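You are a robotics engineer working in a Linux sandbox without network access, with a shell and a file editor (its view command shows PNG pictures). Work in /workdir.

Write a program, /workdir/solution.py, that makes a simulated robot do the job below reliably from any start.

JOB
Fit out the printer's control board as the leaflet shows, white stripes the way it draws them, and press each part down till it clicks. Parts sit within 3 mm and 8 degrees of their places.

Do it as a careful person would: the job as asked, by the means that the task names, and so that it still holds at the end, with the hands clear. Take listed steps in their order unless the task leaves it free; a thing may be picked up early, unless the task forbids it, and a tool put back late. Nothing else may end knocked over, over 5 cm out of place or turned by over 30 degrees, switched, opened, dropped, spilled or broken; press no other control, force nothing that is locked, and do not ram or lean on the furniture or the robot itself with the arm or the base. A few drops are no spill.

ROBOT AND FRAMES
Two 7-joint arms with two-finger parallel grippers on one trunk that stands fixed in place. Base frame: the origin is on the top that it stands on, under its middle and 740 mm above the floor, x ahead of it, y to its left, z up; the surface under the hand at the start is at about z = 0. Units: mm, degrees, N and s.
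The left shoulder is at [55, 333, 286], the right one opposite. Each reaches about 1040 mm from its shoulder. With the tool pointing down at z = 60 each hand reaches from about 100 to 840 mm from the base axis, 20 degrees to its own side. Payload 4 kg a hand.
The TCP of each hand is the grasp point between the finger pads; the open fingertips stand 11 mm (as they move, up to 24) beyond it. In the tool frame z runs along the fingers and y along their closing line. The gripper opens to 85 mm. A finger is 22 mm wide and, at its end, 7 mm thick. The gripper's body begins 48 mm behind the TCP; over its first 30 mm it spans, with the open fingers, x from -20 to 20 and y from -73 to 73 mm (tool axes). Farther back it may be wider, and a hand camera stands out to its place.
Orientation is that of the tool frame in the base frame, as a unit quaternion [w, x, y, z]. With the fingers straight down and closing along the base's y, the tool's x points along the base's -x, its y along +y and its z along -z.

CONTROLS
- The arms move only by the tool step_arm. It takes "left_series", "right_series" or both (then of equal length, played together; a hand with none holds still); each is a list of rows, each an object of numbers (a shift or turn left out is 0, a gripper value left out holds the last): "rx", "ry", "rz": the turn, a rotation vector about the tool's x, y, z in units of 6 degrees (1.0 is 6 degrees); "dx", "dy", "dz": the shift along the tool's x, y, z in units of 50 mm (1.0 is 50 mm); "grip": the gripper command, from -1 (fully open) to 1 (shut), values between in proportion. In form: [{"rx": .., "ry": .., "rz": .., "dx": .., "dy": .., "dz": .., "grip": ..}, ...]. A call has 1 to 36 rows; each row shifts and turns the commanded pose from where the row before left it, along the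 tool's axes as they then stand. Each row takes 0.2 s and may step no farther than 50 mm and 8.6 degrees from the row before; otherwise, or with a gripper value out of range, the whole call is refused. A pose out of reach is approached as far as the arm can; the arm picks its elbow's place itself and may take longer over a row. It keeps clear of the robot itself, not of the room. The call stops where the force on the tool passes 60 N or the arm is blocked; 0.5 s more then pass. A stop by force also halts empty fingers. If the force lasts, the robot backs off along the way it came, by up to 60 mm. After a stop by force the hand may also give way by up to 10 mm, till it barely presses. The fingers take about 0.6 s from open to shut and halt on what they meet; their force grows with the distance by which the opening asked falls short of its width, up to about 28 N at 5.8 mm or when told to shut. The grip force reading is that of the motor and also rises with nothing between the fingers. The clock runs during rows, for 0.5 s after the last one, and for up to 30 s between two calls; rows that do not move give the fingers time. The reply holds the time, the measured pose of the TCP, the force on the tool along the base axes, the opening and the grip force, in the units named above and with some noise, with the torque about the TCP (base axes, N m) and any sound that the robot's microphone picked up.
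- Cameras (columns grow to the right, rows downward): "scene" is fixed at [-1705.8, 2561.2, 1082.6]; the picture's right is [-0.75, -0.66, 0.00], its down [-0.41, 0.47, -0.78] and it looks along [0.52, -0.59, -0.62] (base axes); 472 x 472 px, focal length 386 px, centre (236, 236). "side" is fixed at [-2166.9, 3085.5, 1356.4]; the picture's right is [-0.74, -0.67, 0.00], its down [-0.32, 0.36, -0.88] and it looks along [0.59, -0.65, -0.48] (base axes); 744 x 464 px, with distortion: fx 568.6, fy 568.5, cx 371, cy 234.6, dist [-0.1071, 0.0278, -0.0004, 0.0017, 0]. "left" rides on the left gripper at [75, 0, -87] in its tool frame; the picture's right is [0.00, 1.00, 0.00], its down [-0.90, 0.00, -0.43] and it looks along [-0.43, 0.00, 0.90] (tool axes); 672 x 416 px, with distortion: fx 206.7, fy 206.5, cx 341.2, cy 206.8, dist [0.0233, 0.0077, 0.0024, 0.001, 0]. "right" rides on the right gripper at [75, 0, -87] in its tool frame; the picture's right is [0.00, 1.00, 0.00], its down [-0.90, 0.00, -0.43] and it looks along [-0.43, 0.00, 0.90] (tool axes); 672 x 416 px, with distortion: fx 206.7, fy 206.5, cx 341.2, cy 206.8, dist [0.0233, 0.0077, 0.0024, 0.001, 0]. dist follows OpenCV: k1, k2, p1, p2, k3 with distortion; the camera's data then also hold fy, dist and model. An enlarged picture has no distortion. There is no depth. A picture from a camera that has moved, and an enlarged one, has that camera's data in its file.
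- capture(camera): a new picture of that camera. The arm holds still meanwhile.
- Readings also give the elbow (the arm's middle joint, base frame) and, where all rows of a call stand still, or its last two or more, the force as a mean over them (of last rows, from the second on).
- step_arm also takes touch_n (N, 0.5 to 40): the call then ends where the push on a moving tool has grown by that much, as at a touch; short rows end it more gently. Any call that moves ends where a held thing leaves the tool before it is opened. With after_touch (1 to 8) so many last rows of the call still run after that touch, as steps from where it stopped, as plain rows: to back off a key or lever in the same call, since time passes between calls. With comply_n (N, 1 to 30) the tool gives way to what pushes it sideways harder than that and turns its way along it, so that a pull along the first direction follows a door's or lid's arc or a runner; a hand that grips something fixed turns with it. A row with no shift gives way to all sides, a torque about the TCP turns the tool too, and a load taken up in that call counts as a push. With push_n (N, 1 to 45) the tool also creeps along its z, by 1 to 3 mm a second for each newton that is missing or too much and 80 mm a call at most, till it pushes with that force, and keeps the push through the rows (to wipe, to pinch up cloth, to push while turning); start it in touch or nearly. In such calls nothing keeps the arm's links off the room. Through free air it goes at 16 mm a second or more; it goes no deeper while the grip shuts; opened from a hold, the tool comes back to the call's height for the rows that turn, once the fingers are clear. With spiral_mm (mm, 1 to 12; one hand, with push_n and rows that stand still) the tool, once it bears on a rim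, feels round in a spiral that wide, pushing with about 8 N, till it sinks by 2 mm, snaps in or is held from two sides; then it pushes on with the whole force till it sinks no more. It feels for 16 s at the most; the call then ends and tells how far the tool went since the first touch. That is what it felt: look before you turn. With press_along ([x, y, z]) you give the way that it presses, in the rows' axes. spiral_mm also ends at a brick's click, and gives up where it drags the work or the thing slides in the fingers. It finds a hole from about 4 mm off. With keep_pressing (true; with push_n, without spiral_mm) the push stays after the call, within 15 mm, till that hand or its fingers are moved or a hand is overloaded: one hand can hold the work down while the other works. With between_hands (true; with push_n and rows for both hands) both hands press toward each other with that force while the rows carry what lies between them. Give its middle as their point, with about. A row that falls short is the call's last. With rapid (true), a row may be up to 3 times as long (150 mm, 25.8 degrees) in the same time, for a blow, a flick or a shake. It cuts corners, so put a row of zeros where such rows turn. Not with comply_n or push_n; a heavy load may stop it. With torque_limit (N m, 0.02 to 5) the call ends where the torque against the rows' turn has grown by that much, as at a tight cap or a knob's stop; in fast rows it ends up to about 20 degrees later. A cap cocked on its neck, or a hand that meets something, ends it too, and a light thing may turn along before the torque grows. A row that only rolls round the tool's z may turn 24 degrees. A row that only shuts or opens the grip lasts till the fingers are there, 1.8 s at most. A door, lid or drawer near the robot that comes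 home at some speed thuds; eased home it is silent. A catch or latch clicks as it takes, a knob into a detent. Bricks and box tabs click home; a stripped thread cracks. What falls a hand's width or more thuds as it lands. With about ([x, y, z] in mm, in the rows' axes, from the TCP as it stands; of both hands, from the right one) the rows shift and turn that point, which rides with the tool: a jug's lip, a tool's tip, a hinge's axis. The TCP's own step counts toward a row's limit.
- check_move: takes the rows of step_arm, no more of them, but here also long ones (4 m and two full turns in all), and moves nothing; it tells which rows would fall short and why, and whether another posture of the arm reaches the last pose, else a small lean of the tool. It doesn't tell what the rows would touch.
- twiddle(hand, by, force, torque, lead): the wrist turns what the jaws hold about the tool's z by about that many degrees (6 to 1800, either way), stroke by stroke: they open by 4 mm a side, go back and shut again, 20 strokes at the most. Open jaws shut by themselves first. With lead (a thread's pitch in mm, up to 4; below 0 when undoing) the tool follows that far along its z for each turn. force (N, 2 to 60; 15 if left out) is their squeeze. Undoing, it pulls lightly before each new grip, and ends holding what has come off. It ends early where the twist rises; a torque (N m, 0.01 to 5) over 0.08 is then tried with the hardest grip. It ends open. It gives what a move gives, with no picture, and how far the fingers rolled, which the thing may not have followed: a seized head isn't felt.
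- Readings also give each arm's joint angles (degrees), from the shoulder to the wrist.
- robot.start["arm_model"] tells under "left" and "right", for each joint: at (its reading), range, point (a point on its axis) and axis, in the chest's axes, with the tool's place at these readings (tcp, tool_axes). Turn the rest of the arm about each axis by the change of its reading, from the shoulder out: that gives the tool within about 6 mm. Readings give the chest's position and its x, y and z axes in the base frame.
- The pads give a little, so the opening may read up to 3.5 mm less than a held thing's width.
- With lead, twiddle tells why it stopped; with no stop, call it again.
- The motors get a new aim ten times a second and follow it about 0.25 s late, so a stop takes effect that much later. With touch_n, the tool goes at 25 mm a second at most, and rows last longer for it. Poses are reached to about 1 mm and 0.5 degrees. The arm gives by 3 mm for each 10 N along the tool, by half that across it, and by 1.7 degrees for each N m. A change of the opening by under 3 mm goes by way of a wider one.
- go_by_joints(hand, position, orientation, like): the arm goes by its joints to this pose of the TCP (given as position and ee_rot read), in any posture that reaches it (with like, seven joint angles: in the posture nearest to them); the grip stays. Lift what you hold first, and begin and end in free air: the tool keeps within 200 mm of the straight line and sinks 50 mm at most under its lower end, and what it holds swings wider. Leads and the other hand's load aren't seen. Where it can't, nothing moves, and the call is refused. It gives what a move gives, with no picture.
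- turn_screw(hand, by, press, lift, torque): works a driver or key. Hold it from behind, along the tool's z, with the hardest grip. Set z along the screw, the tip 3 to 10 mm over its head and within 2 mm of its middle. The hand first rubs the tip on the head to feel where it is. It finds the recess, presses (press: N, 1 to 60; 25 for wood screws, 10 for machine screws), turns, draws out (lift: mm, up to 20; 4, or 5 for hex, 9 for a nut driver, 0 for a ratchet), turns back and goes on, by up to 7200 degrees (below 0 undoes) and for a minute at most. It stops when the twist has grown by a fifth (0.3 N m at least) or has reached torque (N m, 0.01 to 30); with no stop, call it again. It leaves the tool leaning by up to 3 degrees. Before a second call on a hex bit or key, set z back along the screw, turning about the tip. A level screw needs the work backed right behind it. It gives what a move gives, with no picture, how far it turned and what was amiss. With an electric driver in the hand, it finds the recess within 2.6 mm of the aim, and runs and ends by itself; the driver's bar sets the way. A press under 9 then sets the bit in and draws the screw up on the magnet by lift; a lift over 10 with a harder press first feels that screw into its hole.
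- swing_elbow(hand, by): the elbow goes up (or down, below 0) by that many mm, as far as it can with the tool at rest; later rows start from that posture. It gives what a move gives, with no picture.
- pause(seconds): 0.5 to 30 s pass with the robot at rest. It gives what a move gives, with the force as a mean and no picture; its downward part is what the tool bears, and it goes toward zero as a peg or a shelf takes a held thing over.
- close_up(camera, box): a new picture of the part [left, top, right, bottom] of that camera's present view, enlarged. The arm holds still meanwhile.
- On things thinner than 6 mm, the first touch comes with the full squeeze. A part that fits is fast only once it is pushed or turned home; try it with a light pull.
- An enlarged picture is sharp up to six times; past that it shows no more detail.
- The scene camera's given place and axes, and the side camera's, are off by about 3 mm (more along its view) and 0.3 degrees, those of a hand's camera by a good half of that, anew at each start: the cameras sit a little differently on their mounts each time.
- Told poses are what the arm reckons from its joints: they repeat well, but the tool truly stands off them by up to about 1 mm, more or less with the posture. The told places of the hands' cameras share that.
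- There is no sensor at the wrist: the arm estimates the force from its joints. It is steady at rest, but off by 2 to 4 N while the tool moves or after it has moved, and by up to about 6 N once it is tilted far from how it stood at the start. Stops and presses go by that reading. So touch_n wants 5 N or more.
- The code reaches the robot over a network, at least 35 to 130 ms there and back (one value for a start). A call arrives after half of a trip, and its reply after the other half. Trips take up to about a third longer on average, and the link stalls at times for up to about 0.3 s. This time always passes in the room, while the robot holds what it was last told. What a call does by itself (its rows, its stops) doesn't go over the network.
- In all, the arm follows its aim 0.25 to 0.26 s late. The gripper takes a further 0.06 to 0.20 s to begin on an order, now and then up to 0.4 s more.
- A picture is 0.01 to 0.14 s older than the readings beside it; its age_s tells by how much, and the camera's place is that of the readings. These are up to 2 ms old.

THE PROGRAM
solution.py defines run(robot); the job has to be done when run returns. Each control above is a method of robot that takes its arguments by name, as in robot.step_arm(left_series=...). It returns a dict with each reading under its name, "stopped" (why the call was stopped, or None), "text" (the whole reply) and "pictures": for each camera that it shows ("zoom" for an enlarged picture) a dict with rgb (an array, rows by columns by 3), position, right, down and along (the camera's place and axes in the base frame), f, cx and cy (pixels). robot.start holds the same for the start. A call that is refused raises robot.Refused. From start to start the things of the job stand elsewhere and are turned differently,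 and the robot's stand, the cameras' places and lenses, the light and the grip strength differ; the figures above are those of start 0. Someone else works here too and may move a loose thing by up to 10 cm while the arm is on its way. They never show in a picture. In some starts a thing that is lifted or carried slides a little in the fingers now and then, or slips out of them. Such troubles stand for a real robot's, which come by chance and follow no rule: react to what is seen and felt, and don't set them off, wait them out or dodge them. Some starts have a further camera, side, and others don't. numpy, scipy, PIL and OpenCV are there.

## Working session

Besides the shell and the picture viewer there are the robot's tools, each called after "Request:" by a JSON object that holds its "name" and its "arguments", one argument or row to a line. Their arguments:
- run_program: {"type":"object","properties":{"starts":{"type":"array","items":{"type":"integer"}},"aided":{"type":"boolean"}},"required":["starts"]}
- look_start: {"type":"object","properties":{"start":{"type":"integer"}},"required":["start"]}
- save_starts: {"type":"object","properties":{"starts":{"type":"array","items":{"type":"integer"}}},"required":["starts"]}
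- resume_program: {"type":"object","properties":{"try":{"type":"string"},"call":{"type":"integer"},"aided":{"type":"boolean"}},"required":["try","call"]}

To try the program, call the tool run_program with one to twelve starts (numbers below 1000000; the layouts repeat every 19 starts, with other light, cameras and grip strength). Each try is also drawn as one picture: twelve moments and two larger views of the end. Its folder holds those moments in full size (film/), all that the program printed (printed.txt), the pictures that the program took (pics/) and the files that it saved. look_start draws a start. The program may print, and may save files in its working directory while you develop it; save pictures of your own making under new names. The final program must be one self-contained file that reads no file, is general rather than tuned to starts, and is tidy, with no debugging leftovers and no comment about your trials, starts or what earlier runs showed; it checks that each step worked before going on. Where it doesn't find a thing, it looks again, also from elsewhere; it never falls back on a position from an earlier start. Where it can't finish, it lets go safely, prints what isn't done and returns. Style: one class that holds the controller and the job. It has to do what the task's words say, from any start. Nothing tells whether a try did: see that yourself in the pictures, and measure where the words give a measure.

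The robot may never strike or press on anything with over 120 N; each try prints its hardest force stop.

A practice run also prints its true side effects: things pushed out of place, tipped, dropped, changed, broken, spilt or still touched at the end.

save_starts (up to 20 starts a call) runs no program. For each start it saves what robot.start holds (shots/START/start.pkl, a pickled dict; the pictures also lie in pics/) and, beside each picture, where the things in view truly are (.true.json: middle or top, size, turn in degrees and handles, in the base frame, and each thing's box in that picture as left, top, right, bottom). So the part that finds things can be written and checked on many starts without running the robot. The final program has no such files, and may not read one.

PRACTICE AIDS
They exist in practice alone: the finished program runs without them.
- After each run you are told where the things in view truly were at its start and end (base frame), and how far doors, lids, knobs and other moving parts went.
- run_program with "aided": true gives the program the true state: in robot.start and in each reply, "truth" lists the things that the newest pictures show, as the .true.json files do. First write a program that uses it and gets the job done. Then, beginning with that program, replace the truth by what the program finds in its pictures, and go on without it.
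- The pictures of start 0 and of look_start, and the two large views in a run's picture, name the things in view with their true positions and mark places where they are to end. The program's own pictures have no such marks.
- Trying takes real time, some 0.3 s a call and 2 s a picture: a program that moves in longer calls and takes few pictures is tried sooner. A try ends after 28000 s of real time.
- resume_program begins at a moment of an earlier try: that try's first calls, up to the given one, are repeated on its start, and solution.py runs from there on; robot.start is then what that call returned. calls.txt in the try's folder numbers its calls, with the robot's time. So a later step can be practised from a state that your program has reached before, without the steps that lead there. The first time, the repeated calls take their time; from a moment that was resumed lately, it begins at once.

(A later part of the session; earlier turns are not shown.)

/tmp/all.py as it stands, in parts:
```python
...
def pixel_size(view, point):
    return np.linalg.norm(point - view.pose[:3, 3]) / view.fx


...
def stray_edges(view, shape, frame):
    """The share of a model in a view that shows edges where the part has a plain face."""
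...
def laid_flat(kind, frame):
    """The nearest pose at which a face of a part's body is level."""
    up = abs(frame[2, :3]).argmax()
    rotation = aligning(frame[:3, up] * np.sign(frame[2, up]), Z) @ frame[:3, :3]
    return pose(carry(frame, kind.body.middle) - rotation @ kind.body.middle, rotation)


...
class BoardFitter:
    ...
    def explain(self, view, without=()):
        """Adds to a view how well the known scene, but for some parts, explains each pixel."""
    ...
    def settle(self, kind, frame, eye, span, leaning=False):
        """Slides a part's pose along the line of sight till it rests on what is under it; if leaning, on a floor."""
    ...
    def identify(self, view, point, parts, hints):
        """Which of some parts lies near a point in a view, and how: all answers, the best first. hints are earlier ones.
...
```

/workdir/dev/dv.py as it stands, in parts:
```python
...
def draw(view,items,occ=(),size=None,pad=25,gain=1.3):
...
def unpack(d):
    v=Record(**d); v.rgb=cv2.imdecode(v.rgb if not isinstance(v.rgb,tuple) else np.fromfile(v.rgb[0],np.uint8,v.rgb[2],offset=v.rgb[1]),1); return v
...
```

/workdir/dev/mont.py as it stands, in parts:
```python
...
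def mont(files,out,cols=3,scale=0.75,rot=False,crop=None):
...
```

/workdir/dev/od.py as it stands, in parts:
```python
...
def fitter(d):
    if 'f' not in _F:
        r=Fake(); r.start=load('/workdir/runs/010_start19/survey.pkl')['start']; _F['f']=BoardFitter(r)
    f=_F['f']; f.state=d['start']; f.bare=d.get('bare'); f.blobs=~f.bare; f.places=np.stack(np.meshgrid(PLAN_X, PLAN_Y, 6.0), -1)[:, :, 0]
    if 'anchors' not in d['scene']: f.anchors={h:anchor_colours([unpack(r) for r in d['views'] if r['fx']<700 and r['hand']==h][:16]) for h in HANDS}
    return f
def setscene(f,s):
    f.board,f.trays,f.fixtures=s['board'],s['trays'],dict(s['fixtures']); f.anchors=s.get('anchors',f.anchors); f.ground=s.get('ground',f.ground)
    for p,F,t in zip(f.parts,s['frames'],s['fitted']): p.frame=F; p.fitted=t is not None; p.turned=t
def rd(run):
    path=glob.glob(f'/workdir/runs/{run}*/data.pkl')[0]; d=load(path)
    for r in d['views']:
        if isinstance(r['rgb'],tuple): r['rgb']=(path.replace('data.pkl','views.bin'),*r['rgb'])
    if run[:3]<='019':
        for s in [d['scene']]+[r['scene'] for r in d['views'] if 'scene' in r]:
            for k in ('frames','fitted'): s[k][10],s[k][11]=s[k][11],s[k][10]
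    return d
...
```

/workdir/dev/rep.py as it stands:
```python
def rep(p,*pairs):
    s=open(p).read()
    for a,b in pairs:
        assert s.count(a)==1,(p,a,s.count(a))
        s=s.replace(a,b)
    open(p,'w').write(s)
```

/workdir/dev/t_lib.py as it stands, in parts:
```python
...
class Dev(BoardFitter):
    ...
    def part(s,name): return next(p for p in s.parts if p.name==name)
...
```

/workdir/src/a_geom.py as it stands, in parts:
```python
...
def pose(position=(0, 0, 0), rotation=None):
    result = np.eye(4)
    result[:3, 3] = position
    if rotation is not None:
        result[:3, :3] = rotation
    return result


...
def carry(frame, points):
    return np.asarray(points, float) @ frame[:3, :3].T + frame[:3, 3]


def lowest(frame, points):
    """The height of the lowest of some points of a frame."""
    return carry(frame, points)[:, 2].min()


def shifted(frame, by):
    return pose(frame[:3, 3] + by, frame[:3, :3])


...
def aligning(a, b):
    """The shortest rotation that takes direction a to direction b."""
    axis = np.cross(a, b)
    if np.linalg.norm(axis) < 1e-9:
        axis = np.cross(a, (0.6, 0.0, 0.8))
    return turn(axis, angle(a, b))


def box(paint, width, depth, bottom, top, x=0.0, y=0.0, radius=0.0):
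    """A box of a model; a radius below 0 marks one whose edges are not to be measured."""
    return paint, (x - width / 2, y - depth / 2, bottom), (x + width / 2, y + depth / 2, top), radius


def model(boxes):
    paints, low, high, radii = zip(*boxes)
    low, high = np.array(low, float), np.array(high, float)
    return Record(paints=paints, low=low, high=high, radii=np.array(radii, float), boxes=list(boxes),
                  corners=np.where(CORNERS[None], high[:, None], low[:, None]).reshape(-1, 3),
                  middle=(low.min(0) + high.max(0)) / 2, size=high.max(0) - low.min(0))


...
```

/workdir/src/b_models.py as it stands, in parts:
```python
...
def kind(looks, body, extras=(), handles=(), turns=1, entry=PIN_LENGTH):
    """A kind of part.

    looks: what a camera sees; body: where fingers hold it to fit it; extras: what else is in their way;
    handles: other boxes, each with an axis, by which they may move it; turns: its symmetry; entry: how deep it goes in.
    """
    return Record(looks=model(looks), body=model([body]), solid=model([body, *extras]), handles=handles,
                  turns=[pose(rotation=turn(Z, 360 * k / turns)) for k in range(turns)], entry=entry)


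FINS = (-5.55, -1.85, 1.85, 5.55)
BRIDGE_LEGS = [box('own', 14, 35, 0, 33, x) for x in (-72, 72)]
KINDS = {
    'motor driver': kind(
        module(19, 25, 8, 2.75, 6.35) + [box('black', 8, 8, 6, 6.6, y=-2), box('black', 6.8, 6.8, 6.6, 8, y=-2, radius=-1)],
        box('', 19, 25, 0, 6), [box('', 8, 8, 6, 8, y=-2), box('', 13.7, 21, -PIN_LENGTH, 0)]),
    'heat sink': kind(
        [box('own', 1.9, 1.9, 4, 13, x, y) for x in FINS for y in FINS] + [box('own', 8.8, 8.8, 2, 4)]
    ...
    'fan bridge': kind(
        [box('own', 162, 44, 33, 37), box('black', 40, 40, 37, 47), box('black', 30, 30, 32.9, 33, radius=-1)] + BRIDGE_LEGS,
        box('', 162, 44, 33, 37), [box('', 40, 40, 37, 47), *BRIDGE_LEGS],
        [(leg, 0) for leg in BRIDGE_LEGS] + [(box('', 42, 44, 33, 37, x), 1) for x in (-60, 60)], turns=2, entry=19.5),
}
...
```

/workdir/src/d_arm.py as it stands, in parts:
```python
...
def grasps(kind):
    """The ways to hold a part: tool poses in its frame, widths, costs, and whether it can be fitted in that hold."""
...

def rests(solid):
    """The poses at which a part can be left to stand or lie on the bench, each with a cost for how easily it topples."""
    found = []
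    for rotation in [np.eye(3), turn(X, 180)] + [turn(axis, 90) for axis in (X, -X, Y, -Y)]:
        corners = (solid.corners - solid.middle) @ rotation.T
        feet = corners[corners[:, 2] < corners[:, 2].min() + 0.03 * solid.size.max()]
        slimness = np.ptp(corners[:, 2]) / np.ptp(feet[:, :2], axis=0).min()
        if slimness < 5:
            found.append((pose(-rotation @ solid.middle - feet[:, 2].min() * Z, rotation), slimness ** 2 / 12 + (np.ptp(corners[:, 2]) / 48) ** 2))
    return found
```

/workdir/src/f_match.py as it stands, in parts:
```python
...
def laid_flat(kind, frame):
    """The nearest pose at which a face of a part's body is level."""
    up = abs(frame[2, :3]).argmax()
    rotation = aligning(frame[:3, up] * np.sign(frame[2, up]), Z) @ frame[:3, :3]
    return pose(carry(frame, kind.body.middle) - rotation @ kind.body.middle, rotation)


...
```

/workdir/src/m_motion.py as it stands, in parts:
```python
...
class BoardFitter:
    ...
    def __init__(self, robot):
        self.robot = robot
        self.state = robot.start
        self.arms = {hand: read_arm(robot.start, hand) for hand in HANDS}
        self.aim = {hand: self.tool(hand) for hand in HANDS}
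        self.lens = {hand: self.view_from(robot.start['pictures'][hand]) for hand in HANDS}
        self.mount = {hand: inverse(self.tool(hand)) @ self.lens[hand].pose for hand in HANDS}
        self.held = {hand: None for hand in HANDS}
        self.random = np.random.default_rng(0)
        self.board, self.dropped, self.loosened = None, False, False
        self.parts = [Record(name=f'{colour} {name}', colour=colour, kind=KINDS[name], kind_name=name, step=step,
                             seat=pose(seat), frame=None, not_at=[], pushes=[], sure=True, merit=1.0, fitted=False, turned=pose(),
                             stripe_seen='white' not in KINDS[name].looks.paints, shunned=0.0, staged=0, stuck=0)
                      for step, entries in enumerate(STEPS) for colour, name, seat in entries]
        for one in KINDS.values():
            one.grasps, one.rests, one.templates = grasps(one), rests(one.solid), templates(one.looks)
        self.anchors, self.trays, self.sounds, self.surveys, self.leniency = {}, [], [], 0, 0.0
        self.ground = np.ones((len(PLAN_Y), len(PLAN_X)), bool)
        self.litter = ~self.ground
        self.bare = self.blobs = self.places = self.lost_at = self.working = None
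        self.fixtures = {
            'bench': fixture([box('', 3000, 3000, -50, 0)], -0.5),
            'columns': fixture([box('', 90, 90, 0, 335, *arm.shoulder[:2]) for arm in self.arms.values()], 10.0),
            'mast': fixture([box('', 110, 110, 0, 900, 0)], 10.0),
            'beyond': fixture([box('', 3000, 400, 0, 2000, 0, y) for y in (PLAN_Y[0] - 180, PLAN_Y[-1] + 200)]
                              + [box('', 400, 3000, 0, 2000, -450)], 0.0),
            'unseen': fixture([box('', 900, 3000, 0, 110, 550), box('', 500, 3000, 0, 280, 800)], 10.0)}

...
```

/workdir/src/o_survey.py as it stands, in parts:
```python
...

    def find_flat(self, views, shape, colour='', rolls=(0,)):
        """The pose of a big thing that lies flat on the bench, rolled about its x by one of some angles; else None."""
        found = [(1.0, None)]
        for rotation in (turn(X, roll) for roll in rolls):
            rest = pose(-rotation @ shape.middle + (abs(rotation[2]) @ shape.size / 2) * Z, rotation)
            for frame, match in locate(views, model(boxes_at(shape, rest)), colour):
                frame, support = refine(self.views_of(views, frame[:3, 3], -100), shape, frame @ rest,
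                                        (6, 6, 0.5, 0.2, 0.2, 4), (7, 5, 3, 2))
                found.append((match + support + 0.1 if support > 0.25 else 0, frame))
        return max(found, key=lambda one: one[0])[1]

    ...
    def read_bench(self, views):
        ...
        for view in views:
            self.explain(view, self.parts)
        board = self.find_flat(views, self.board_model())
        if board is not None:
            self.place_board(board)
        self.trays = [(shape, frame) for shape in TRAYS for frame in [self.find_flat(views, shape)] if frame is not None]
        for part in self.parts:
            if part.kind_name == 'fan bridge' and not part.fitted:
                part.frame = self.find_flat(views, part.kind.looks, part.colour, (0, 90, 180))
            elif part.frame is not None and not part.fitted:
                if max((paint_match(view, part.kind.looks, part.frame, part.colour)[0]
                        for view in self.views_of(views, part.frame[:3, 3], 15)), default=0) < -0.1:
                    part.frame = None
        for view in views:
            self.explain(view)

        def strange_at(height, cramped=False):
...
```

View /workdir/pics/m.png

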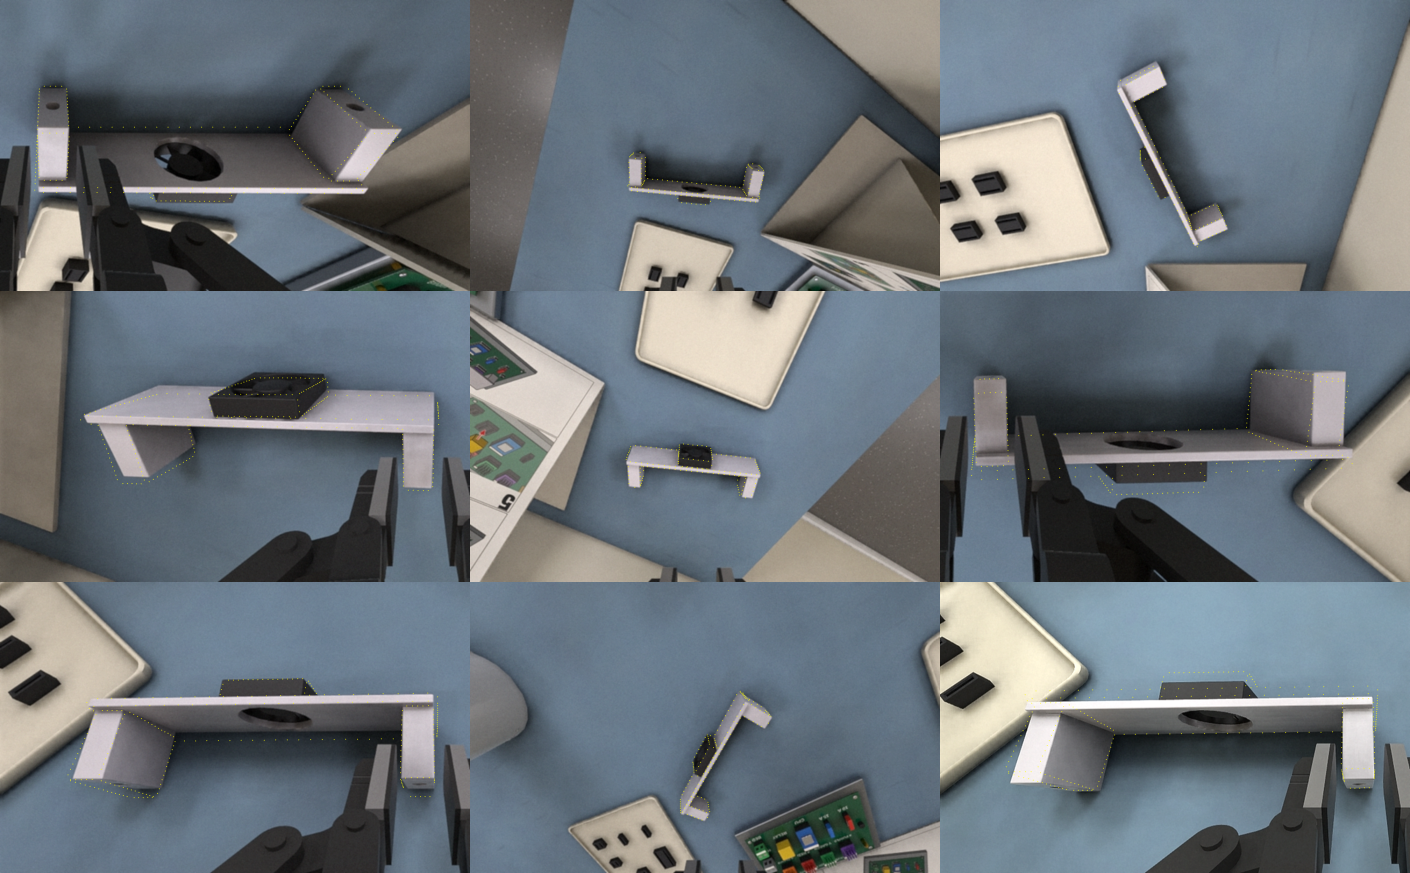

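```bash
cd /workdir; sed -n 1,102p src/a_geom.py; sed -n '/^def pad_edges/,/^def grasps/p' src/d_arm.py; cat dev/o_plan.py
```

```text
import itertools
import math
from types import SimpleNamespace as Record

import cv2
import numpy as np
from scipy import ndimage
from scipy.sparse.csgraph import dijkstra
from scipy.spatial.transform import Rotation

# ------------------------------------------------------------------ geometry
# A pose is a 4 x 4 matrix. Lengths are in mm and angles in degrees.

X, Y, Z = np.eye(3)
CORNERS = np.array(list(itertools.product((0, 1), repeat=3)), bool)


def unit(v):
    v = np.asarray(v, float)
    return v / (np.linalg.norm(v, axis=-1, keepdims=True) + 1e-12)


def turn(axis, degrees):
    return Rotation.from_rotvec(unit(axis) * math.radians(degrees)).as_matrix()


def pose(position=(0, 0, 0), rotation=None):
    result = np.eye(4)
    result[:3, 3] = position
    if rotation is not None:
        result[:3, :3] = rotation
    return result


def inverse(frame):
    return pose(-frame[:3, :3].T @ frame[:3, 3], frame[:3, :3].T)


def carry(frame, points):
    return np.asarray(points, float) @ frame[:3, :3].T + frame[:3, 3]


def lowest(frame, points):
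    """The height of the lowest of some points of a frame."""
    return carry(frame, points)[:, 2].min()


def shifted(frame, by):
    return pose(frame[:3, 3] + by, frame[:3, :3])


def turn_between(a, b):
    """Rotation vector, in base axes, that turns pose a to pose b."""
    return Rotation.from_matrix(b[:3, :3] @ a[:3, :3].T).as_rotvec(degrees=True)


def apart(a, b):
    """Distance and angle between two poses."""
    return np.linalg.norm(b[:3, 3] - a[:3, 3]), np.linalg.norm(turn_between(a, b))


def angle(a, b):
    return math.degrees(math.acos(np.clip(unit(a) @ unit(b), -1, 1)))


def aligning(a, b):
    """The shortest rotation that takes direction a to direction b."""
    axis = np.cross(a, b)
    if np.linalg.norm(axis) < 1e-9:
        axis = np.cross(a, (0.6, 0.0, 0.8))
    return turn(axis, angle(a, b))


def box(paint, width, depth, bottom, top, x=0.0, y=0.0, radius=0.0):
    """A box of a model; a radius below 0 marks one whose edges are not to be measured."""
    return paint, (x - width / 2, y - depth / 2, bottom), (x + width / 2, y + depth / 2, top), radius


def model(boxes):
    paints, low, high, radii = zip(*boxes)
    low, high = np.array(low, float), np.array(high, float)
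    return Record(paints=paints, low=low, high=high, radii=np.array(radii, float), boxes=list(boxes),
                  corners=np.where(CORNERS[None], high[:, None], low[:, None]).reshape(-1, 3),
                  middle=(low.min(0) + high.max(0)) / 2, size=high.max(0) - low.min(0))


def boxes_at(shape, frame):
    """The boxes of a model that stands at a pose, square to the axes."""
    return [(paint, ends.min(0), ends.max(0), radius) for paint, *corners, radius in shape.boxes for ends in [carry(frame, corners)]]


def cast(shape, origin, rays):
    """Where rays first meet a model: distance (inf for a miss), box and face."""
    reciprocal = (1 / np.where(np.abs(rays) < 1e-9, 1e-9, rays)).T[..., None]
    origin = np.reshape(origin, (-1, 3)).T[..., None]
    a, b = (shape.low.T[:, None] - origin) * reciprocal, (shape.high.T[:, None] - origin) * reciprocal
    enter, leave = np.minimum(a, b), np.maximum(a, b).min(0)
    distance = enter.max(0)
    distance[(distance > leave) | (leave < 0)] = np.inf
    which, each = distance.argmin(1), np.arange(len(rays))
    axis = enter[:, each, which].argmax(0)
    return distance[each, which], which, 2 * axis + (rays[each, axis] < 0)
def pad_edges():
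    """For each wide open finger pad, the ends of some edges that the hand's camera sees, in the tool frame."""
    half, tip = 42.6, fingertip(85.2)
    edges = np.array([[(11, half + 1, tip - 2.1), (11, half + 6, tip - 2.1)], [(-6, half, tip), (6, half, tip)]]
                     + [[(11, half + y, tip - 7), (11, half + y, tip - 23)] for y in (2.15, 7.25)])
    return [edges * (1, side, 1) + (-0.87, 0, 0.35) for side in (-1, 1)]


def hand_model(gap, play=0.0):
    """The gripper with its camera and wrist, in the tool frame, as it opens from gap by play."""
    tip, half, more = fingertip(gap), gap / 2 + play / 4, play / 2
    boxes = [box('palm', 40, 88, -100, -48), box('hand', 76, 76, -150, -100), box('hand', 26, 32, -122, -84, x=-44),
             box('hand', 36, 28, -118, -83, x=80), box('hand', 30, 90, -165, -130, x=53), box('hand', 92, 92, -355, -150)]
    for side in (-1, 1):
        boxes += [box('pad', PAD_WIDTH, 7 + more, tip - PAD_LENGTH, tip, y=side * (half + 3.5)),
                  box('pad', 16, 6.5 + more, tip - PAD_LENGTH, tip - 6, y=side * (half + 10.25)),
                  box('finger', 30, 32 + more, tip - 56, tip - PAD_LENGTH, y=side * (half + 16)),
                  box('finger', 40, 56, tip - 102, tip - 56, y=side * (41 + gap / 12))]
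    return model(boxes)


def finger_model(gap):
    """What the hand's own camera sees of it."""
    return model([one for one in hand_model(gap).boxes if one[0] != 'hand'])


def joint_frames(points, axes, angles):
    """For rows of joint angles, the motion of each link from where it is with all joints at zero."""
    angles = np.atleast_2d(angles)
    frames, frame = [], np.eye(4)
    for point, axis, column in zip(points, axes, angles.T):
        step = np.tile(np.eye(4), (len(angles), 1, 1))
        step[:, :3, :3] = Rotation.from_rotvec(np.outer(column, axis), degrees=True).as_matrix()
        step[:, :3, 3] = point - step[:, :3, :3] @ point
        frame = frame @ step
        frames.append(frame)
    return frames


def read_arm(start, hand):
    """An arm's joints and tool in the base frame, with all joints at zero."""
    told = start['arm_model'][hand]
    chest = pose(start['chest position'], Rotation.from_matrix(np.transpose(start['chest axes'])).as_matrix())
    points, axes = carry(chest, told['point']), unit(told['axis']) @ chest[:3, :3].T
    frames = [frame[0] for frame in joint_frames(points, axes, -np.array(told['at']))]
    tool = chest @ pose(told['tcp'], Rotation.from_matrix(np.transpose(told['tool_axes'])).as_matrix())
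    arm = Record(points=np.array([carry(frame, point) for frame, point in zip(frames, points)]),
                 axes=np.array([frame[:3, :3] @ axis for frame, axis in zip(frames, axes)]),
                 tool=frames[-1] @ tool, limits=np.array(told['range'], float))
    arm.shoulder = np.append(arm.points[0, :2], arm.points[1, 2])
    arm.senses = np.sign(arm.axes[range(7), [2, 1, 2, 1, 2, 1, 2]])
    arm.bends = np.linspace(arm.limits[3, 1], arm.limits[3, 0], 144)
    arm.spans = {}
    for swivel in SWIVELS:
        angles = np.zeros((len(arm.bends), 4))
        angles[:, 2], angles[:, 3] = swivel, arm.bends
        arm.spans[swivel] = joint_frames(arm.points, arm.axes, angles)[3][:, :3] @ np.append(arm.points[5], 1) - arm.shoulder
    return arm


def arm_places(arm, angles):
    """Tool poses, elbows and wrists for rows of joint angles."""
    frames = joint_frames(arm.points, arm.axes, angles)
    return (frames[6] @ arm.tool, frames[2][:, :3] @ np.append(arm.points[3], 1),
            frames[4][:, :3] @ np.append(arm.points[5], 1))


def postures(arm, tools):
    """Elbow-up joint angles that reach each tool pose, and how awkward each is (inf: out of reach)."""
    tools = np.reshape(tools, (-1, 4, 4))
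    wrist = tools[:, :3] @ np.append(carry(inverse(arm.tool), arm.points[5]), 1) - arm.shoulder
    reach = np.linalg.norm(wrist, axis=1)
    results = []
    for swivel, spans in arm.spans.items():
        lengths = np.linalg.norm(spans, axis=1)
        x, y, z = (np.interp(reach, lengths, column) for column in spans.T)
        raised = np.arccos(np.clip(wrist[:, 2] / np.hypot(x, z), -1, 1))
        heading = np.arctan2(wrist[:, 1], wrist[:, 0]) - np.arctan2(y, np.hypot(x, z) * np.sin(raised))
        angles = np.zeros((len(tools), 7))
        angles[:, :2] = np.degrees([heading, raised - np.arctan2(x, z)]).T * arm.senses[:2]
        angles[:, 2], angles[:, 3] = swivel, np.interp(reach, lengths, arm.bends)
        forearm = joint_frames(arm.points, arm.axes, angles[:, :4])[3][:, :3, :3]
        rest = forearm.transpose(0, 2, 1) @ tools[:, :3, :3] @ arm.tool[:3, :3].T
        for sign in (1, -1):
            angles[:, 4:] = arm.senses[4:] * np.degrees([
                np.arctan2(sign * rest[:, 1, 2], sign * rest[:, 0, 2]), sign * np.arccos(np.clip(rest[:, 2, 2], -1, 1)),
                np.arctan2(sign * rest[:, 2, 1], -sign * rest[:, 2, 0])]).T
            results.append(angles.copy())
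    angles = np.stack(results, 1)
    spare = np.minimum(angles - arm.limits[:, 0], arm.limits[:, 1] - angles)
    awkward = (np.square(np.maximum(0, 1 - spare / (25, 25, 25, 14, 30, 20, 30))).sum(2) * 4
               + abs(angles[..., 2]) / 60 + np.square(angles[..., 4] / 130) + (angles[..., 5] < 0) * 0.5
               + 4 * np.square(np.maximum(0, 1 - abs(angles[..., 5]) / 30))
               + 4 * np.square(np.maximum(0, 1 - angles[..., 3] / 40)))
    awkward[(spare < 4).any(2) | (angles[..., 3] < 14)] = np.inf
    return angles, awkward


def solids(shape, frames, margins):
    """A model's boxes at each of some poses, as oriented boxes that want a margin round them."""
    frames = np.reshape(frames, (-1, 1, 4, 4))
    middles = np.column_stack([(shape.low + shape.high) / 2, np.ones(len(shape.low))])
    centres = (frames[..., :3, :] @ middles[..., None])[..., 0]
    count = centres.shape[:2]
    return (centres, np.broadcast_to(frames[..., :3, :3], (*count, 3, 3)),
            np.broadcast_to((shape.high - shape.low) / 2, (*count, 3)), np.broadcast_to(margins, count))


def rods(starts, ends, radius, margin):
    """Oriented boxes round the links from starts to ends."""
    along = unit(ends - starts)
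    side = unit(np.cross(along, (0.01, 0.02, 1.0)))
    halves = np.column_stack([np.full((len(along), 2), radius), np.linalg.norm(ends - starts, axis=1) / 2 + radius])
    return (((starts + ends) / 2)[:, None], np.stack([side, np.cross(along, side), along], -1)[:, None],
            halves[:, None], np.full((len(along), 1), margin))


def together(groups):
    return tuple(np.concatenate(arrays, 1) for arrays in zip(*groups))


def clearance(bodies, obstacles, enough=8.0):
    """For each set of bodies, the least room (up to enough) beyond the margins to the obstacles."""
    centres, axes, halves, margins = bodies
    if len(centres) > 256:
        return np.concatenate([clearance([array[first:first + 256] for array in bodies], obstacles, enough)
                               for first in range(0, len(centres), 256)])
    extent = (abs(axes) @ halves[..., None])[..., 0] + margins[..., None] + enough
    far_centres, far_axes, far_halves, far_margins = (array[0] for array in obstacles)
    far_extent = (abs(far_axes) @ far_halves[..., None])[..., 0] + far_margins[:, None]
    about = np.flatnonzero(((far_centres + far_extent > (centres - extent).min((0, 1), initial=np.inf))
                            & (far_centres - far_extent < (centres + extent).max((0, 1), initial=-np.inf))).all(1))
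    near = np.ones((*margins.shape, len(about)), bool)
    for k in range(3):
        near &= abs(centres[..., k, None] - far_centres[about, k]) < extent[..., k, None] + far_extent[about, k]
    row, body, other = np.nonzero(near)
    other, own = about[other], axes[row, body].transpose(0, 2, 1)
    turned, offset = own @ far_axes[other], own @ (far_centres[other] - centres[row, body])[..., None]
    spare, theirs = margins[row, body] + far_margins[other], turned.transpose(0, 2, 1)

    def gaps_along(lines, some):
        lengths = np.linalg.norm(lines, axis=2)
        gaps = (abs(lines @ offset[some]) - abs(lines) @ halves[row[some], body[some], :, None]
                - abs(lines @ turned[some]) @ far_halves[other[some], :, None])[..., 0]
        return np.where(lengths > 1e-3, gaps / np.maximum(lengths, 1e-3), -np.inf).max(1, initial=-np.inf) - spare[some]

    gaps = gaps_along(np.concatenate([np.broadcast_to(np.eye(3), theirs.shape), theirs], 1), slice(None))
    close = gaps < enough
    gaps[close] = np.maximum(gaps[close], gaps_along(np.concatenate([np.cross(axis, theirs[close]) for axis in np.eye(3)], 1), close))
    result = np.full(len(centres), enough)
    np.minimum.at(result, row, gaps)
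    return result


def pinches(body, axis):
    """The ways to pinch a box along one of its axes: a tool pose in its frame, and a cost for a poor hold."""
    order = [axis, *np.delete(range(3), axis)]
    (width, length, height), (across, lengthwise, upright) = body.size[order], np.eye(3)[order]
    along, up = (line.ravel() for line in np.meshgrid(*(np.arange(0.25, size, 0.5) - size / 2 for size in (length, height))))
    for sign, lean in itertools.product((1, -1), range(-180, 180, 15)):
        axes = np.column_stack([np.cross(sign * across, -upright), sign * across, -upright]) @ turn(Y, lean)
        face = (np.outer(along, lengthwise) + np.outer(up, upright)) @ axes
        for side, depth in itertools.product(np.arange(-9, 9.1, 0.75 if axis == 1 and length < 6 else 3),
                                             np.arange(-6, min(12, face[:, 2].max() + 2), 0.7)):
            pinched = (abs(face[:, 0] - side) < PAD_WIDTH / 2) & (face[:, 2] < depth)
            area = pinched.sum() / 4
            if area > 14 and depth - face[pinched, 2].min() > 2.6:
                yield (pose(body.middle + axes @ (side, 0, depth - fingertip(width)), axes),
                       150 / area + abs(along[pinched].mean()) / 3 + abs(side) / 30 + 0.3 * axis)


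def grasps(kind):
exec(open('/workdir/dev/od.py').read())
run,call,name=sys.argv[1:4]; d=rd(run); f=fitter(d); P={p.name:p for p in f.parts}
r=[r for r in d['views'] if r['call']<=int(call) and 'scene' in r][-1]; setscene(f,r['scene']); p=P[name]; f.working='left'
for q in f.parts:
    if q.turned is None: q.turned=pose()
    if q.step<p.step: q.fitted=True
t0=time.time(); c=f.reach_costs(p,p.frame); print(p.frame.round(2),np.isfinite(c).sum(1),len(c[0]))
m=f.plan(p,c,p.frame[:3,3]); g=p.kind.grasps
print(m and (m.hand,m.cost,g.widths[m.grasp],g.tools[m.grasp][:3].round(2),m.stage is not None and m.stage[:3].round(1)),time.time()-t0)
if len(sys.argv)>4:
    T=f.backed_off(p.frame@g.tools[m.grasp],HOVER); o,a=postures(f.arms[m.hand],T); print(o[0].round(),a.round(1))
    print('room',clearance(f.arm_bodies(m.hand,o[0],30),f.obstacles()))
    for q in (o[0][np.isfinite(a[0])]): print([ (n,clearance(f.arm_bodies(m.hand,q,30),solids(t.shape,t.frame,t.margin),60.0).round()[0]) for n,t in f.fixtures.items()])
if len(sys.argv)>4:
    place=f.arms['right'].shoulder*(1,1,0)+(0,-290,330); oo,aa=postures(f.arms['right'],[pose(place,turn(Z,y)@DOWN) for y in (0,90,180,270)])
    f.state=dict(f.state); f.state['left_joint angles']=[46,44,-2,81,12,66,36]; f.state['left_finger_gap']=30; f.state['right_finger_gap']=85
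    for k in range(4):
        f.state['right_joint angles']=oo[k,aa[k].argmin()]; ob=f.obstacles(idle='right')
        print(f.joints('right').round(),clearance(f.arm_bodies('left',o[0],30),ob).round(),[f.find_route('left',o[0,j]) is not None for j in (2,6)])
```

```bash
cd /workdir; cat > /tmp/e.py <<'E'
exec(open('/workdir/dev/rep.py').read())
rep('src/a_geom.py',("from scipy.spatial.transform","from scipy.spatial import ConvexHull\nfrom scipy.spatial.transform"),
("""    return [(paint, ends.min(0), ends.max(0), radius) for paint, *corners, radius in shape.boxes for ends in [carry(frame, corners)]]
""","""    corners = carry(frame, shape.corners).reshape(-1, 8, 3)
    return list(zip(shape.paints, corners.min(1), corners.max(1), shape.radii))


def resting_ups(shape):
    \"\"\"For each of the six sides of a model, the direction in its frame that points up when it lies on that side.\"\"\"
    faces = ConvexHull(shape.corners - shape.middle).equations
    return -faces[(np.array([-Z, Z, -Y, Y, -X, X]) @ faces[:, :3].T / -faces[:, 3]).argmax(1), :3]


def on_bench(shape, up):
    \"\"\"The pose at which a model lies on the bench over the origin, with a direction of its frame pointing up.\"\"\"
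    frame = pose(-aligning(up, Z) @ shape.middle, aligning(up, Z))
    return shifted(frame, -lowest(frame, shape.corners) * Z)
"""))
rep('src/b_models.py',("""    return Record(looks=model(looks), body=model([body]), solid=model([body, *extras]), handles=handles,
""","""    solid = model([body, *extras])
    return Record(looks=model(looks), body=model([body]), solid=solid, ups=resting_ups(solid), handles=handles,
"""),
("BRIDGE_LEGS = [box('own', 14, 35, 0, 33, x) for x in (-72, 72)]\n","FAN, BRIDGE_LEGS = box('black', 40, 40, 37, 47), [box('own', 14, 35, 0, 33, x) for x in (-72, 72)]\n"),
("[box('own', 162, 44, 33, 37), box('black', 40, 40, 37, 47), box('black'","[box('own', 162, 44, 33, 37), FAN, box('black'"),
("[box('', 40, 40, 37, 47), *BRIDGE_LEGS],","[FAN, *BRIDGE_LEGS],"),
("[(leg, 0) for leg in BRIDGE_LEGS] +","[(one, 0) for one in (FAN, *BRIDGE_LEGS)] +"))
s=open('src/d_arm.py').read(); i=s.index('def rests(solid):')
open('src/d_arm.py','w').write(s[:i]+'''def rests(kind):
    """The poses at which a part can be left to stand or lie on the bench, each with a cost for how easily it topples."""
    found = []
    for frame in (on_bench(kind.solid, up) for up in kind.ups):
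        corners = carry(frame, kind.solid.corners)
        height, feet = corners[:, 2].max(), corners[corners[:, 2] < 0.1, :2]
        slimness = height / np.ptp(feet, axis=0).min()
        if slimness < 5:
            found.append((frame, slimness ** 2 / 12 + (height / 48) ** 2))
    return found
''')
rep('src/m_motion.py',("rests(one.solid)","rests(one)"))
rep('src/f_match.py',('''    """The nearest pose at which a face of a part's body is level."""
    up = abs(frame[2, :3]).argmax()
    rotation = aligning(frame[:3, up] * np.sign(frame[2, up]), Z) @ frame[:3, :3]
''','''    """The nearest pose at which a part would rest on something level."""
    rotation = aligning(frame[:3, :3] @ kind.ups[(kind.ups @ frame[2, :3]).argmax()], Z) @ frame[:3, :3]
'''))
rep('src/o_survey.py',('''    def find_flat(self, views, shape, colour='', rolls=(0,)):
        """The pose of a big thing that lies flat on the bench, rolled about its x by one of some angles; else None."""
        found = [(1.0, None)]
        for rotation in (turn(X, roll) for roll in rolls):
            rest = pose(-rotation @ shape.middle + (abs(rotation[2]) @ shape.size / 2) * Z, rotation)
''','''    def find_flat(self, views, shape, colour='', ups=(Z,)):
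        """The pose of a big thing that lies on the bench, with one of some directions of its frame up; else None."""
        found = [(1.0, None)]
        for rest in (on_bench(shape, up) for up in ups):
'''),("part.colour, (0, 90, 180))","part.colour, part.kind.ups[:3])"))
E
python3 - <<'E'
exec(open('/workdir/dev/dv.py').read())
for n,k in KINDS.items(): print(n,[(F[2,:3].round(2).tolist(),round(F[2,3],1),round(float(c),1)) for F,c in rests(k.solid)])
E
python3 /tmp/e.py; python3 - <<'E'
exec(open('/workdir/dev/dv.py').read())
for n,k in KINDS.items(): print(n,[(F[2,:3].round(2).tolist(),round(F[2,3],1),round(float(c),1)) for F,c in rests(k)])
g=grasps(KINDS['fan bridge']); print({w:int((g.widths==w).sum()) for w in set(g.widths)})
E
(python3 dev/o_plan.py 029_start140 797 'pale fan bridge' & python3 dev/o_ident.py 029_start140:726,732,738,785,795,797,806,812,827; wait)
```

```text
motor driver [([0.0, 0.0, 1.0], np.float64(6.0), 0.2), ([0.0, 0.0, -1.0], np.float64(8.0), 0.3), ([0.0, 1.0, 0.0], np.float64(12.5), 1.7), ([0.0, -1.0, 0.0], np.float64(12.5), 1.7), ([-1.0, 0.0, 0.0], np.float64(9.5), 1.0), ([1.0, 0.0, 0.0], np.float64(9.5), 1.0)]
heat sink [([0.0, 0.0, 1.0], np.float64(0.0), 0.2), ([0.0, 0.0, -1.0], np.float64(13.0), 0.2), ([0.0, 1.0, 0.0], np.float64(6.5), 0.2), ([0.0, -1.0, 0.0], np.float64(6.5), 0.2), ([-1.0, 0.0, 0.0], np.float64(6.5), 0.2), ([1.0, 0.0, 0.0], np.float64(6.5), 0.2)]
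processor module [([0.0, 0.0, 1.0], np.float64(6.0), 0.2), ([0.0, 0.0, -1.0], np.float64(8.6), 0.2), ([-1.0, 0.0, 0.0], np.float64(11.0), 1.3), ([1.0, 0.0, 0.0], np.float64(11.0), 1.3)]
relay [([0.0, 0.0, 1.0], np.float64(6.0), 0.6), ([0.0, 0.0, -1.0], np.float64(18.0), 0.4), ([0.0, 1.0, 0.0], np.float64(11.0), 0.3), ([0.0, -1.0, 0.0], np.float64(11.0), 0.3), ([-1.0, 0.0, 0.0], np.float64(9.5), 0.2), ([1.0, 0.0, 0.0], np.float64(9.5), 0.2)]
fuse [([0.0, 0.0, -1.0], np.float64(12.5), 1.2), ([0.0, 1.0, 0.0], np.float64(9.5), 1.2), ([0.0, -1.0, 0.0], np.float64(9.5), 1.2), ([-1.0, 0.0, 0.0], np.float64(2.7), 0.0), ([1.0, 0.0, 0.0], np.float64(2.7), 0.0)]
terminal plug [([0.0, 0.0, 1.0], np.float64(6.0), 1.5), ([0.0, 0.0, -1.0], np.float64(17.0), 0.4), ([0.0, 1.0, 0.0], np.float64(8.0), 0.2), ([0.0, -1.0, 0.0], np.float64(8.0), 0.2), ([-1.0, 0.0, 0.0], np.float64(8.0), 0.2), ([1.0, 0.0, 0.0], np.float64(8.0), 0.2)]
fan bridge [([0.0, 0.0, 1.0], np.float64(0.0), 1.1), ([0.0, 0.0, -1.0], np.float64(47.0), 1.1), ([0.0, 1.0, 0.0], np.float64(22.0), 0.9), ([0.0, -1.0, 0.0], np.float64(22.0), 0.9), ([-1.0, 0.0, 0.0], np.float64(81.0), 13.0), ([1.0, 0.0, 0.0], np.float64(81.0), 13.0)]
motor driver [([-0.0, 0.0, 1.0], np.float64(6.0), 0.2), ([0.0, 0.0, -1.0], np.float64(8.0), 0.3), ([-0.0, 1.0, 0.0], np.float64(12.5), 1.7), ([-0.0, -1.0, 0.0], np.float64(12.5), 1.7), ([1.0, 0.0, 0.0], np.float64(9.5), 1.0), ([-1.0, 0.0, 0.0], np.float64(9.5), 1.0)]
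heat sink [([-0.0, 0.0, 1.0], np.float64(0.0), 0.2), ([0.0, 0.0, -1.0], np.float64(13.0), 0.2), ([-0.0, 1.0, 0.0], np.float64(6.5), 0.2), ([-0.0, -1.0, 0.0], np.float64(6.5), 0.2), ([1.0, 0.0, 0.0], np.float64(6.5), 0.2), ([-1.0, 0.0, 0.0], np.float64(6.5), 0.2)]
processor module [([-0.0, 0.0, 1.0], np.float64(6.0), 0.2), ([0.0, 0.0, -1.0], np.float64(8.6), 0.2), ([1.0, 0.0, 0.0], np.float64(11.0), 1.3), ([-1.0, 0.0, 0.0], np.float64(11.0), 1.3)]
relay [([-0.0, 0.0, 1.0], np.float64(6.0), 0.6), ([0.0, 0.0, -1.0], np.float64(18.0), 0.4), ([-0.0, 1.0, 0.0], np.float64(11.0), 0.3), ([-0.0, -1.0, 0.0], np.float64(11.0), 0.3), ([1.0, 0.0, 0.0], np.float64(9.5), 0.2), ([-1.0, 0.0, 0.0], np.float64(9.5), 0.2)]
fuse [([0.0, 0.0, -1.0], np.float64(12.5), 1.2), ([-0.0, 1.0, 0.0], np.float64(9.5), 1.2), ([-0.0, -1.0, 0.0], np.float64(9.5), 1.2), ([1.0, 0.0, 0.0], np.float64(2.7), 0.0), ([-1.0, 0.0, 0.0], np.float64(2.7), 0.0)]
terminal plug [([-0.0, 0.0, 1.0], np.float64(6.0), 1.5), ([0.0, 0.0, -1.0], np.float64(17.0), 0.4), ([-0.0, 1.0, 0.0], np.float64(8.0), 0.2), ([-0.0, -1.0, 0.0], np.float64(8.0), 0.2), ([1.0, 0.0, 0.0], np.float64(8.0), 0.2), ([-1.0, 0.0, 0.0], np.float64(8.0), 0.2)]
fan bridge [([-0.0, 0.0, 1.0], np.float64(0.0), 1.1), ([0.0, 0.0, -1.0], np.float64(47.0), 1.1), ([0.0, 0.99, 0.14], np.float64(17.3), 1.0), ([-0.0, -0.99, 0.14], np.float64(17.3), 1.0), ([1.0, -0.0, 0.06], np.float64(78.9), 13.4), ([-1.0, 0.0, 0.06], np.float64(78.9), 13.4)]
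{np.float64(40.0): 1276, np.float64(44.0): 14456, np.float64(14.0): 8960}
40 726 WAS pale fan bridge [559.2 283.4  29.5] up[0.   0.99 0.13] m0.67 NOW pale fan bridge [559.1 283.3  29.1] up[0.   0.99 0.13] m0.67 1.3s
40 732 WAS pale fan bridge [556.2 281.7  21.3] up[0.05 0.99 0.11] m0.80 NOW pale fan bridge [556.2 282.6  22.8] up[0.04 0.99 0.11] m0.77 0.7s
40 738 WAS pale fan bridge [555.  280.8  24.8] up[0.03 0.99 0.1 ] m0.86 NOW pale fan bridge [555.  280.8  24.8] up[0.03 0.99 0.1 ] m0.86 0.9s
40 785 WAS pale fan bridge [ 257.5 -124.3   22.1] up[0.05 0.99 0.12] m0.80 NOW pale fan bridge [ 257.5 -124.3   22.1] up[0.05 0.99 0.12] m0.80 0.6s
40 795 WAS pale fan bridge [ 259.7 -120.8   26.6] up[-0.01 -0.99  0.15] m0.64 NOW pale fan bridge [ 259.7 -120.8   26.6] up[-0.01 -0.99  0.15] m0.64 1.1s
40 797 WAS pale fan bridge [ 255.9 -123.1   25.4] up[0.03 0.99 0.11] m0.88 NOW pale fan bridge [ 255.9 -123.1   25.4] up[0.03 0.99 0.11] m0.88 0.8s
40 806 WAS pale fan bridge [ 258.4 -126.1   24.7] up[-0.04  0.99  0.12] m0.79 NOW pale fan bridge [ 258.  -126.    23.2] up[-0.05  0.99  0.12] m0.78 0.6s
40 812 WAS pale fan bridge [ 259.6 -120.9   30.1] up[-0.01  0.99  0.13] m0.73 NOW pale fan bridge [ 259.6 -120.9   30.1] up[-0.01  0.99  0.13] m0.73 0.8s
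40 827 WAS pale fan bridge [ 260.6 -124.9   28.7] up[ 0.01 -0.99  0.13] m0.70 NOW pale fan bridge [ 260.6 -124.9   28.7] up[ 0.01 -0.99  0.13] m0.70 0.7sTraceback (most recent call last):
  File "/workdir/dev/o_plan.py", line 7, in <module>
    t0=time.time(); c=f.reach_costs(p,p.frame); print(p.frame.round(2),np.isfinite(c).sum(1),len(c[0]))
                      ~~~~~~~~~~~~~^^^^^^^^^^^
  File "/tmp/all.py", line 1720, in reach_costs
    tools = frame @ ways.tools
            ~~~~~~^~~~~~~~~~~~
ValueError: matmul: Input operand 0 does not have enough dimensions (has 0, gufunc core with signature (n?,k),(k,m?)->(n?,m?) requires 1)
```

```bash
cd /workdir; python3 - <<'E'
exec(open('/workdir/dev/od.py').read())
ims=[]
d=rd('029_start140'); f=fitter(d); P={p.name:p for p in f.parts}
for call in (726,812,738):
    r=next(r for r in d['views'] if r['call']==call); setscene(f,r['scene']); parts=[P[n] for n in r['parts']]
    v=f.explain(unpack(r),parts); A=f.identify(v,r['point'],parts,[]); print(call,'eye',v.pose[:3,3].round(),'px',pixel_size(v,r['point']).round(2))
    for a in A[:7]:
        print('  ',carry(a.frame,a.part.kind.looks.middle).round(1),a.frame[2,:3].round(2),'m %.2f s %.2f rank %.2f stray %.3f'%(a.merit,a.support,a.rank,stray_edges(v,a.part.kind.looks,a.frame)),'low %.1f'%lowest(a.frame,a.part.kind.solid.corners))
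    ims.append(draw(v,[(A[0].part.kind.looks,A[0].frame)],size=600,gain=1.1))
    F=f.settle(P[r['parts'][0]].kind,laid_flat(P[r['parts'][0]].kind,A[0].frame),v.pose[:3,3],25); ims.append(draw(v,[(A[0].part.kind.looks,F)],size=600,gain=1.1))
mont(ims[:4],'pics/m.png',2,1)
E
```

```text
726 eye [675. 353. 351.] px 0.93
   [559.1 283.3  29.1] [0.   0.99 0.13] m 0.67 s 0.87 rank 0.98 stray 0.001 low 8.4
   [559.2 283.4  29.4] [0.   0.99 0.13] m 0.67 s 0.87 rank 0.98 stray 0.001 low 8.8
   [558.2 281.9  26.2] [-0.01  0.99  0.13] m 0.61 s 0.76 rank 0.91 stray 0.001 low 5.0
   [558.2 281.9  26.2] [-0.01  0.99  0.13] m 0.61 s 0.76 rank 0.91 stray 0.001 low 5.0
   [556.6 279.3  20.6] [0.   0.99 0.13] m 0.64 s 0.82 rank 0.91 stray 0.015 low 0.1
   [556.6 279.3  20.6] [-0.   -0.99  0.13] m 0.64 s 0.82 rank 0.91 stray 0.015 low 0.1
   [556.8 280.   21.5] [-0.01 -0.99  0.12] m 0.62 s 0.77 rank 0.91 stray 0.002 low 0.2
812 eye [325.  -9. 351.] px 0.94
   [ 259.6 -120.9   30.1] [-0.01  0.99  0.13] m 0.73 s 0.89 rank 1.06 stray 0.000 low 8.9
   [ 258.6 -122.3   26. ] [0.03 0.99 0.12] m 0.71 s 0.83 rank 1.04 stray 0.000 low 3.2
   [ 258.6 -122.3   26. ] [0.03 0.99 0.12] m 0.71 s 0.83 rank 1.04 stray 0.000 low 3.2
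   [ 258.  -123.    23.9] [-0.04 -0.99  0.12] m 0.70 s 0.82 rank 1.03 stray 0.000 low -0.3
   [ 260.5 -120.    33.2] [-0.03  0.99  0.13] m 0.71 s 0.86 rank 1.03 stray 0.000 low 10.3
   [ 257.3 -124.4   20.6] [0.   0.99 0.13] m 0.66 s 0.75 rank 0.98 stray 0.000 low 0.1
   [ 257.3 -124.4   20.6] [-0.   -0.99  0.13] m 0.66 s 0.75 rank 0.98 stray 0.000 low 0.1
738 eye [439. 213. 354.] px 0.93
   [555.  280.8  24.8] [0.03 0.99 0.1 ] m 0.86 s 0.85 rank 1.23 stray 0.000 low 1.8
   [555.  280.8  24.8] [0.03 0.99 0.1 ] m 0.86 s 0.85 rank 1.23 stray 0.000 low 1.8
   [555.4 281.2  23.2] [-0.02 -0.99  0.11] m 0.85 s 0.83 rank 1.22 stray 0.000 low 0.7
   [556.  281.8  20.5] [-0.   -0.99  0.13] m 0.83 s 0.77 rank 1.22 stray 0.000 low 0.0
   [556.  281.8  20.5] [0.   0.99 0.13] m 0.83 s 0.77 rank 1.22 stray 0.000 low 0.0
   [553.1 280.3  30.3] [0.04 1.   0.09] m 0.82 s 0.79 rank 1.18 stray 0.000 low 6.3
   [552.4 278.9  33.2] [-0.03  1.    0.09] m 0.76 s 0.70 rank 1.11 stray 0.000 low 9.7
```

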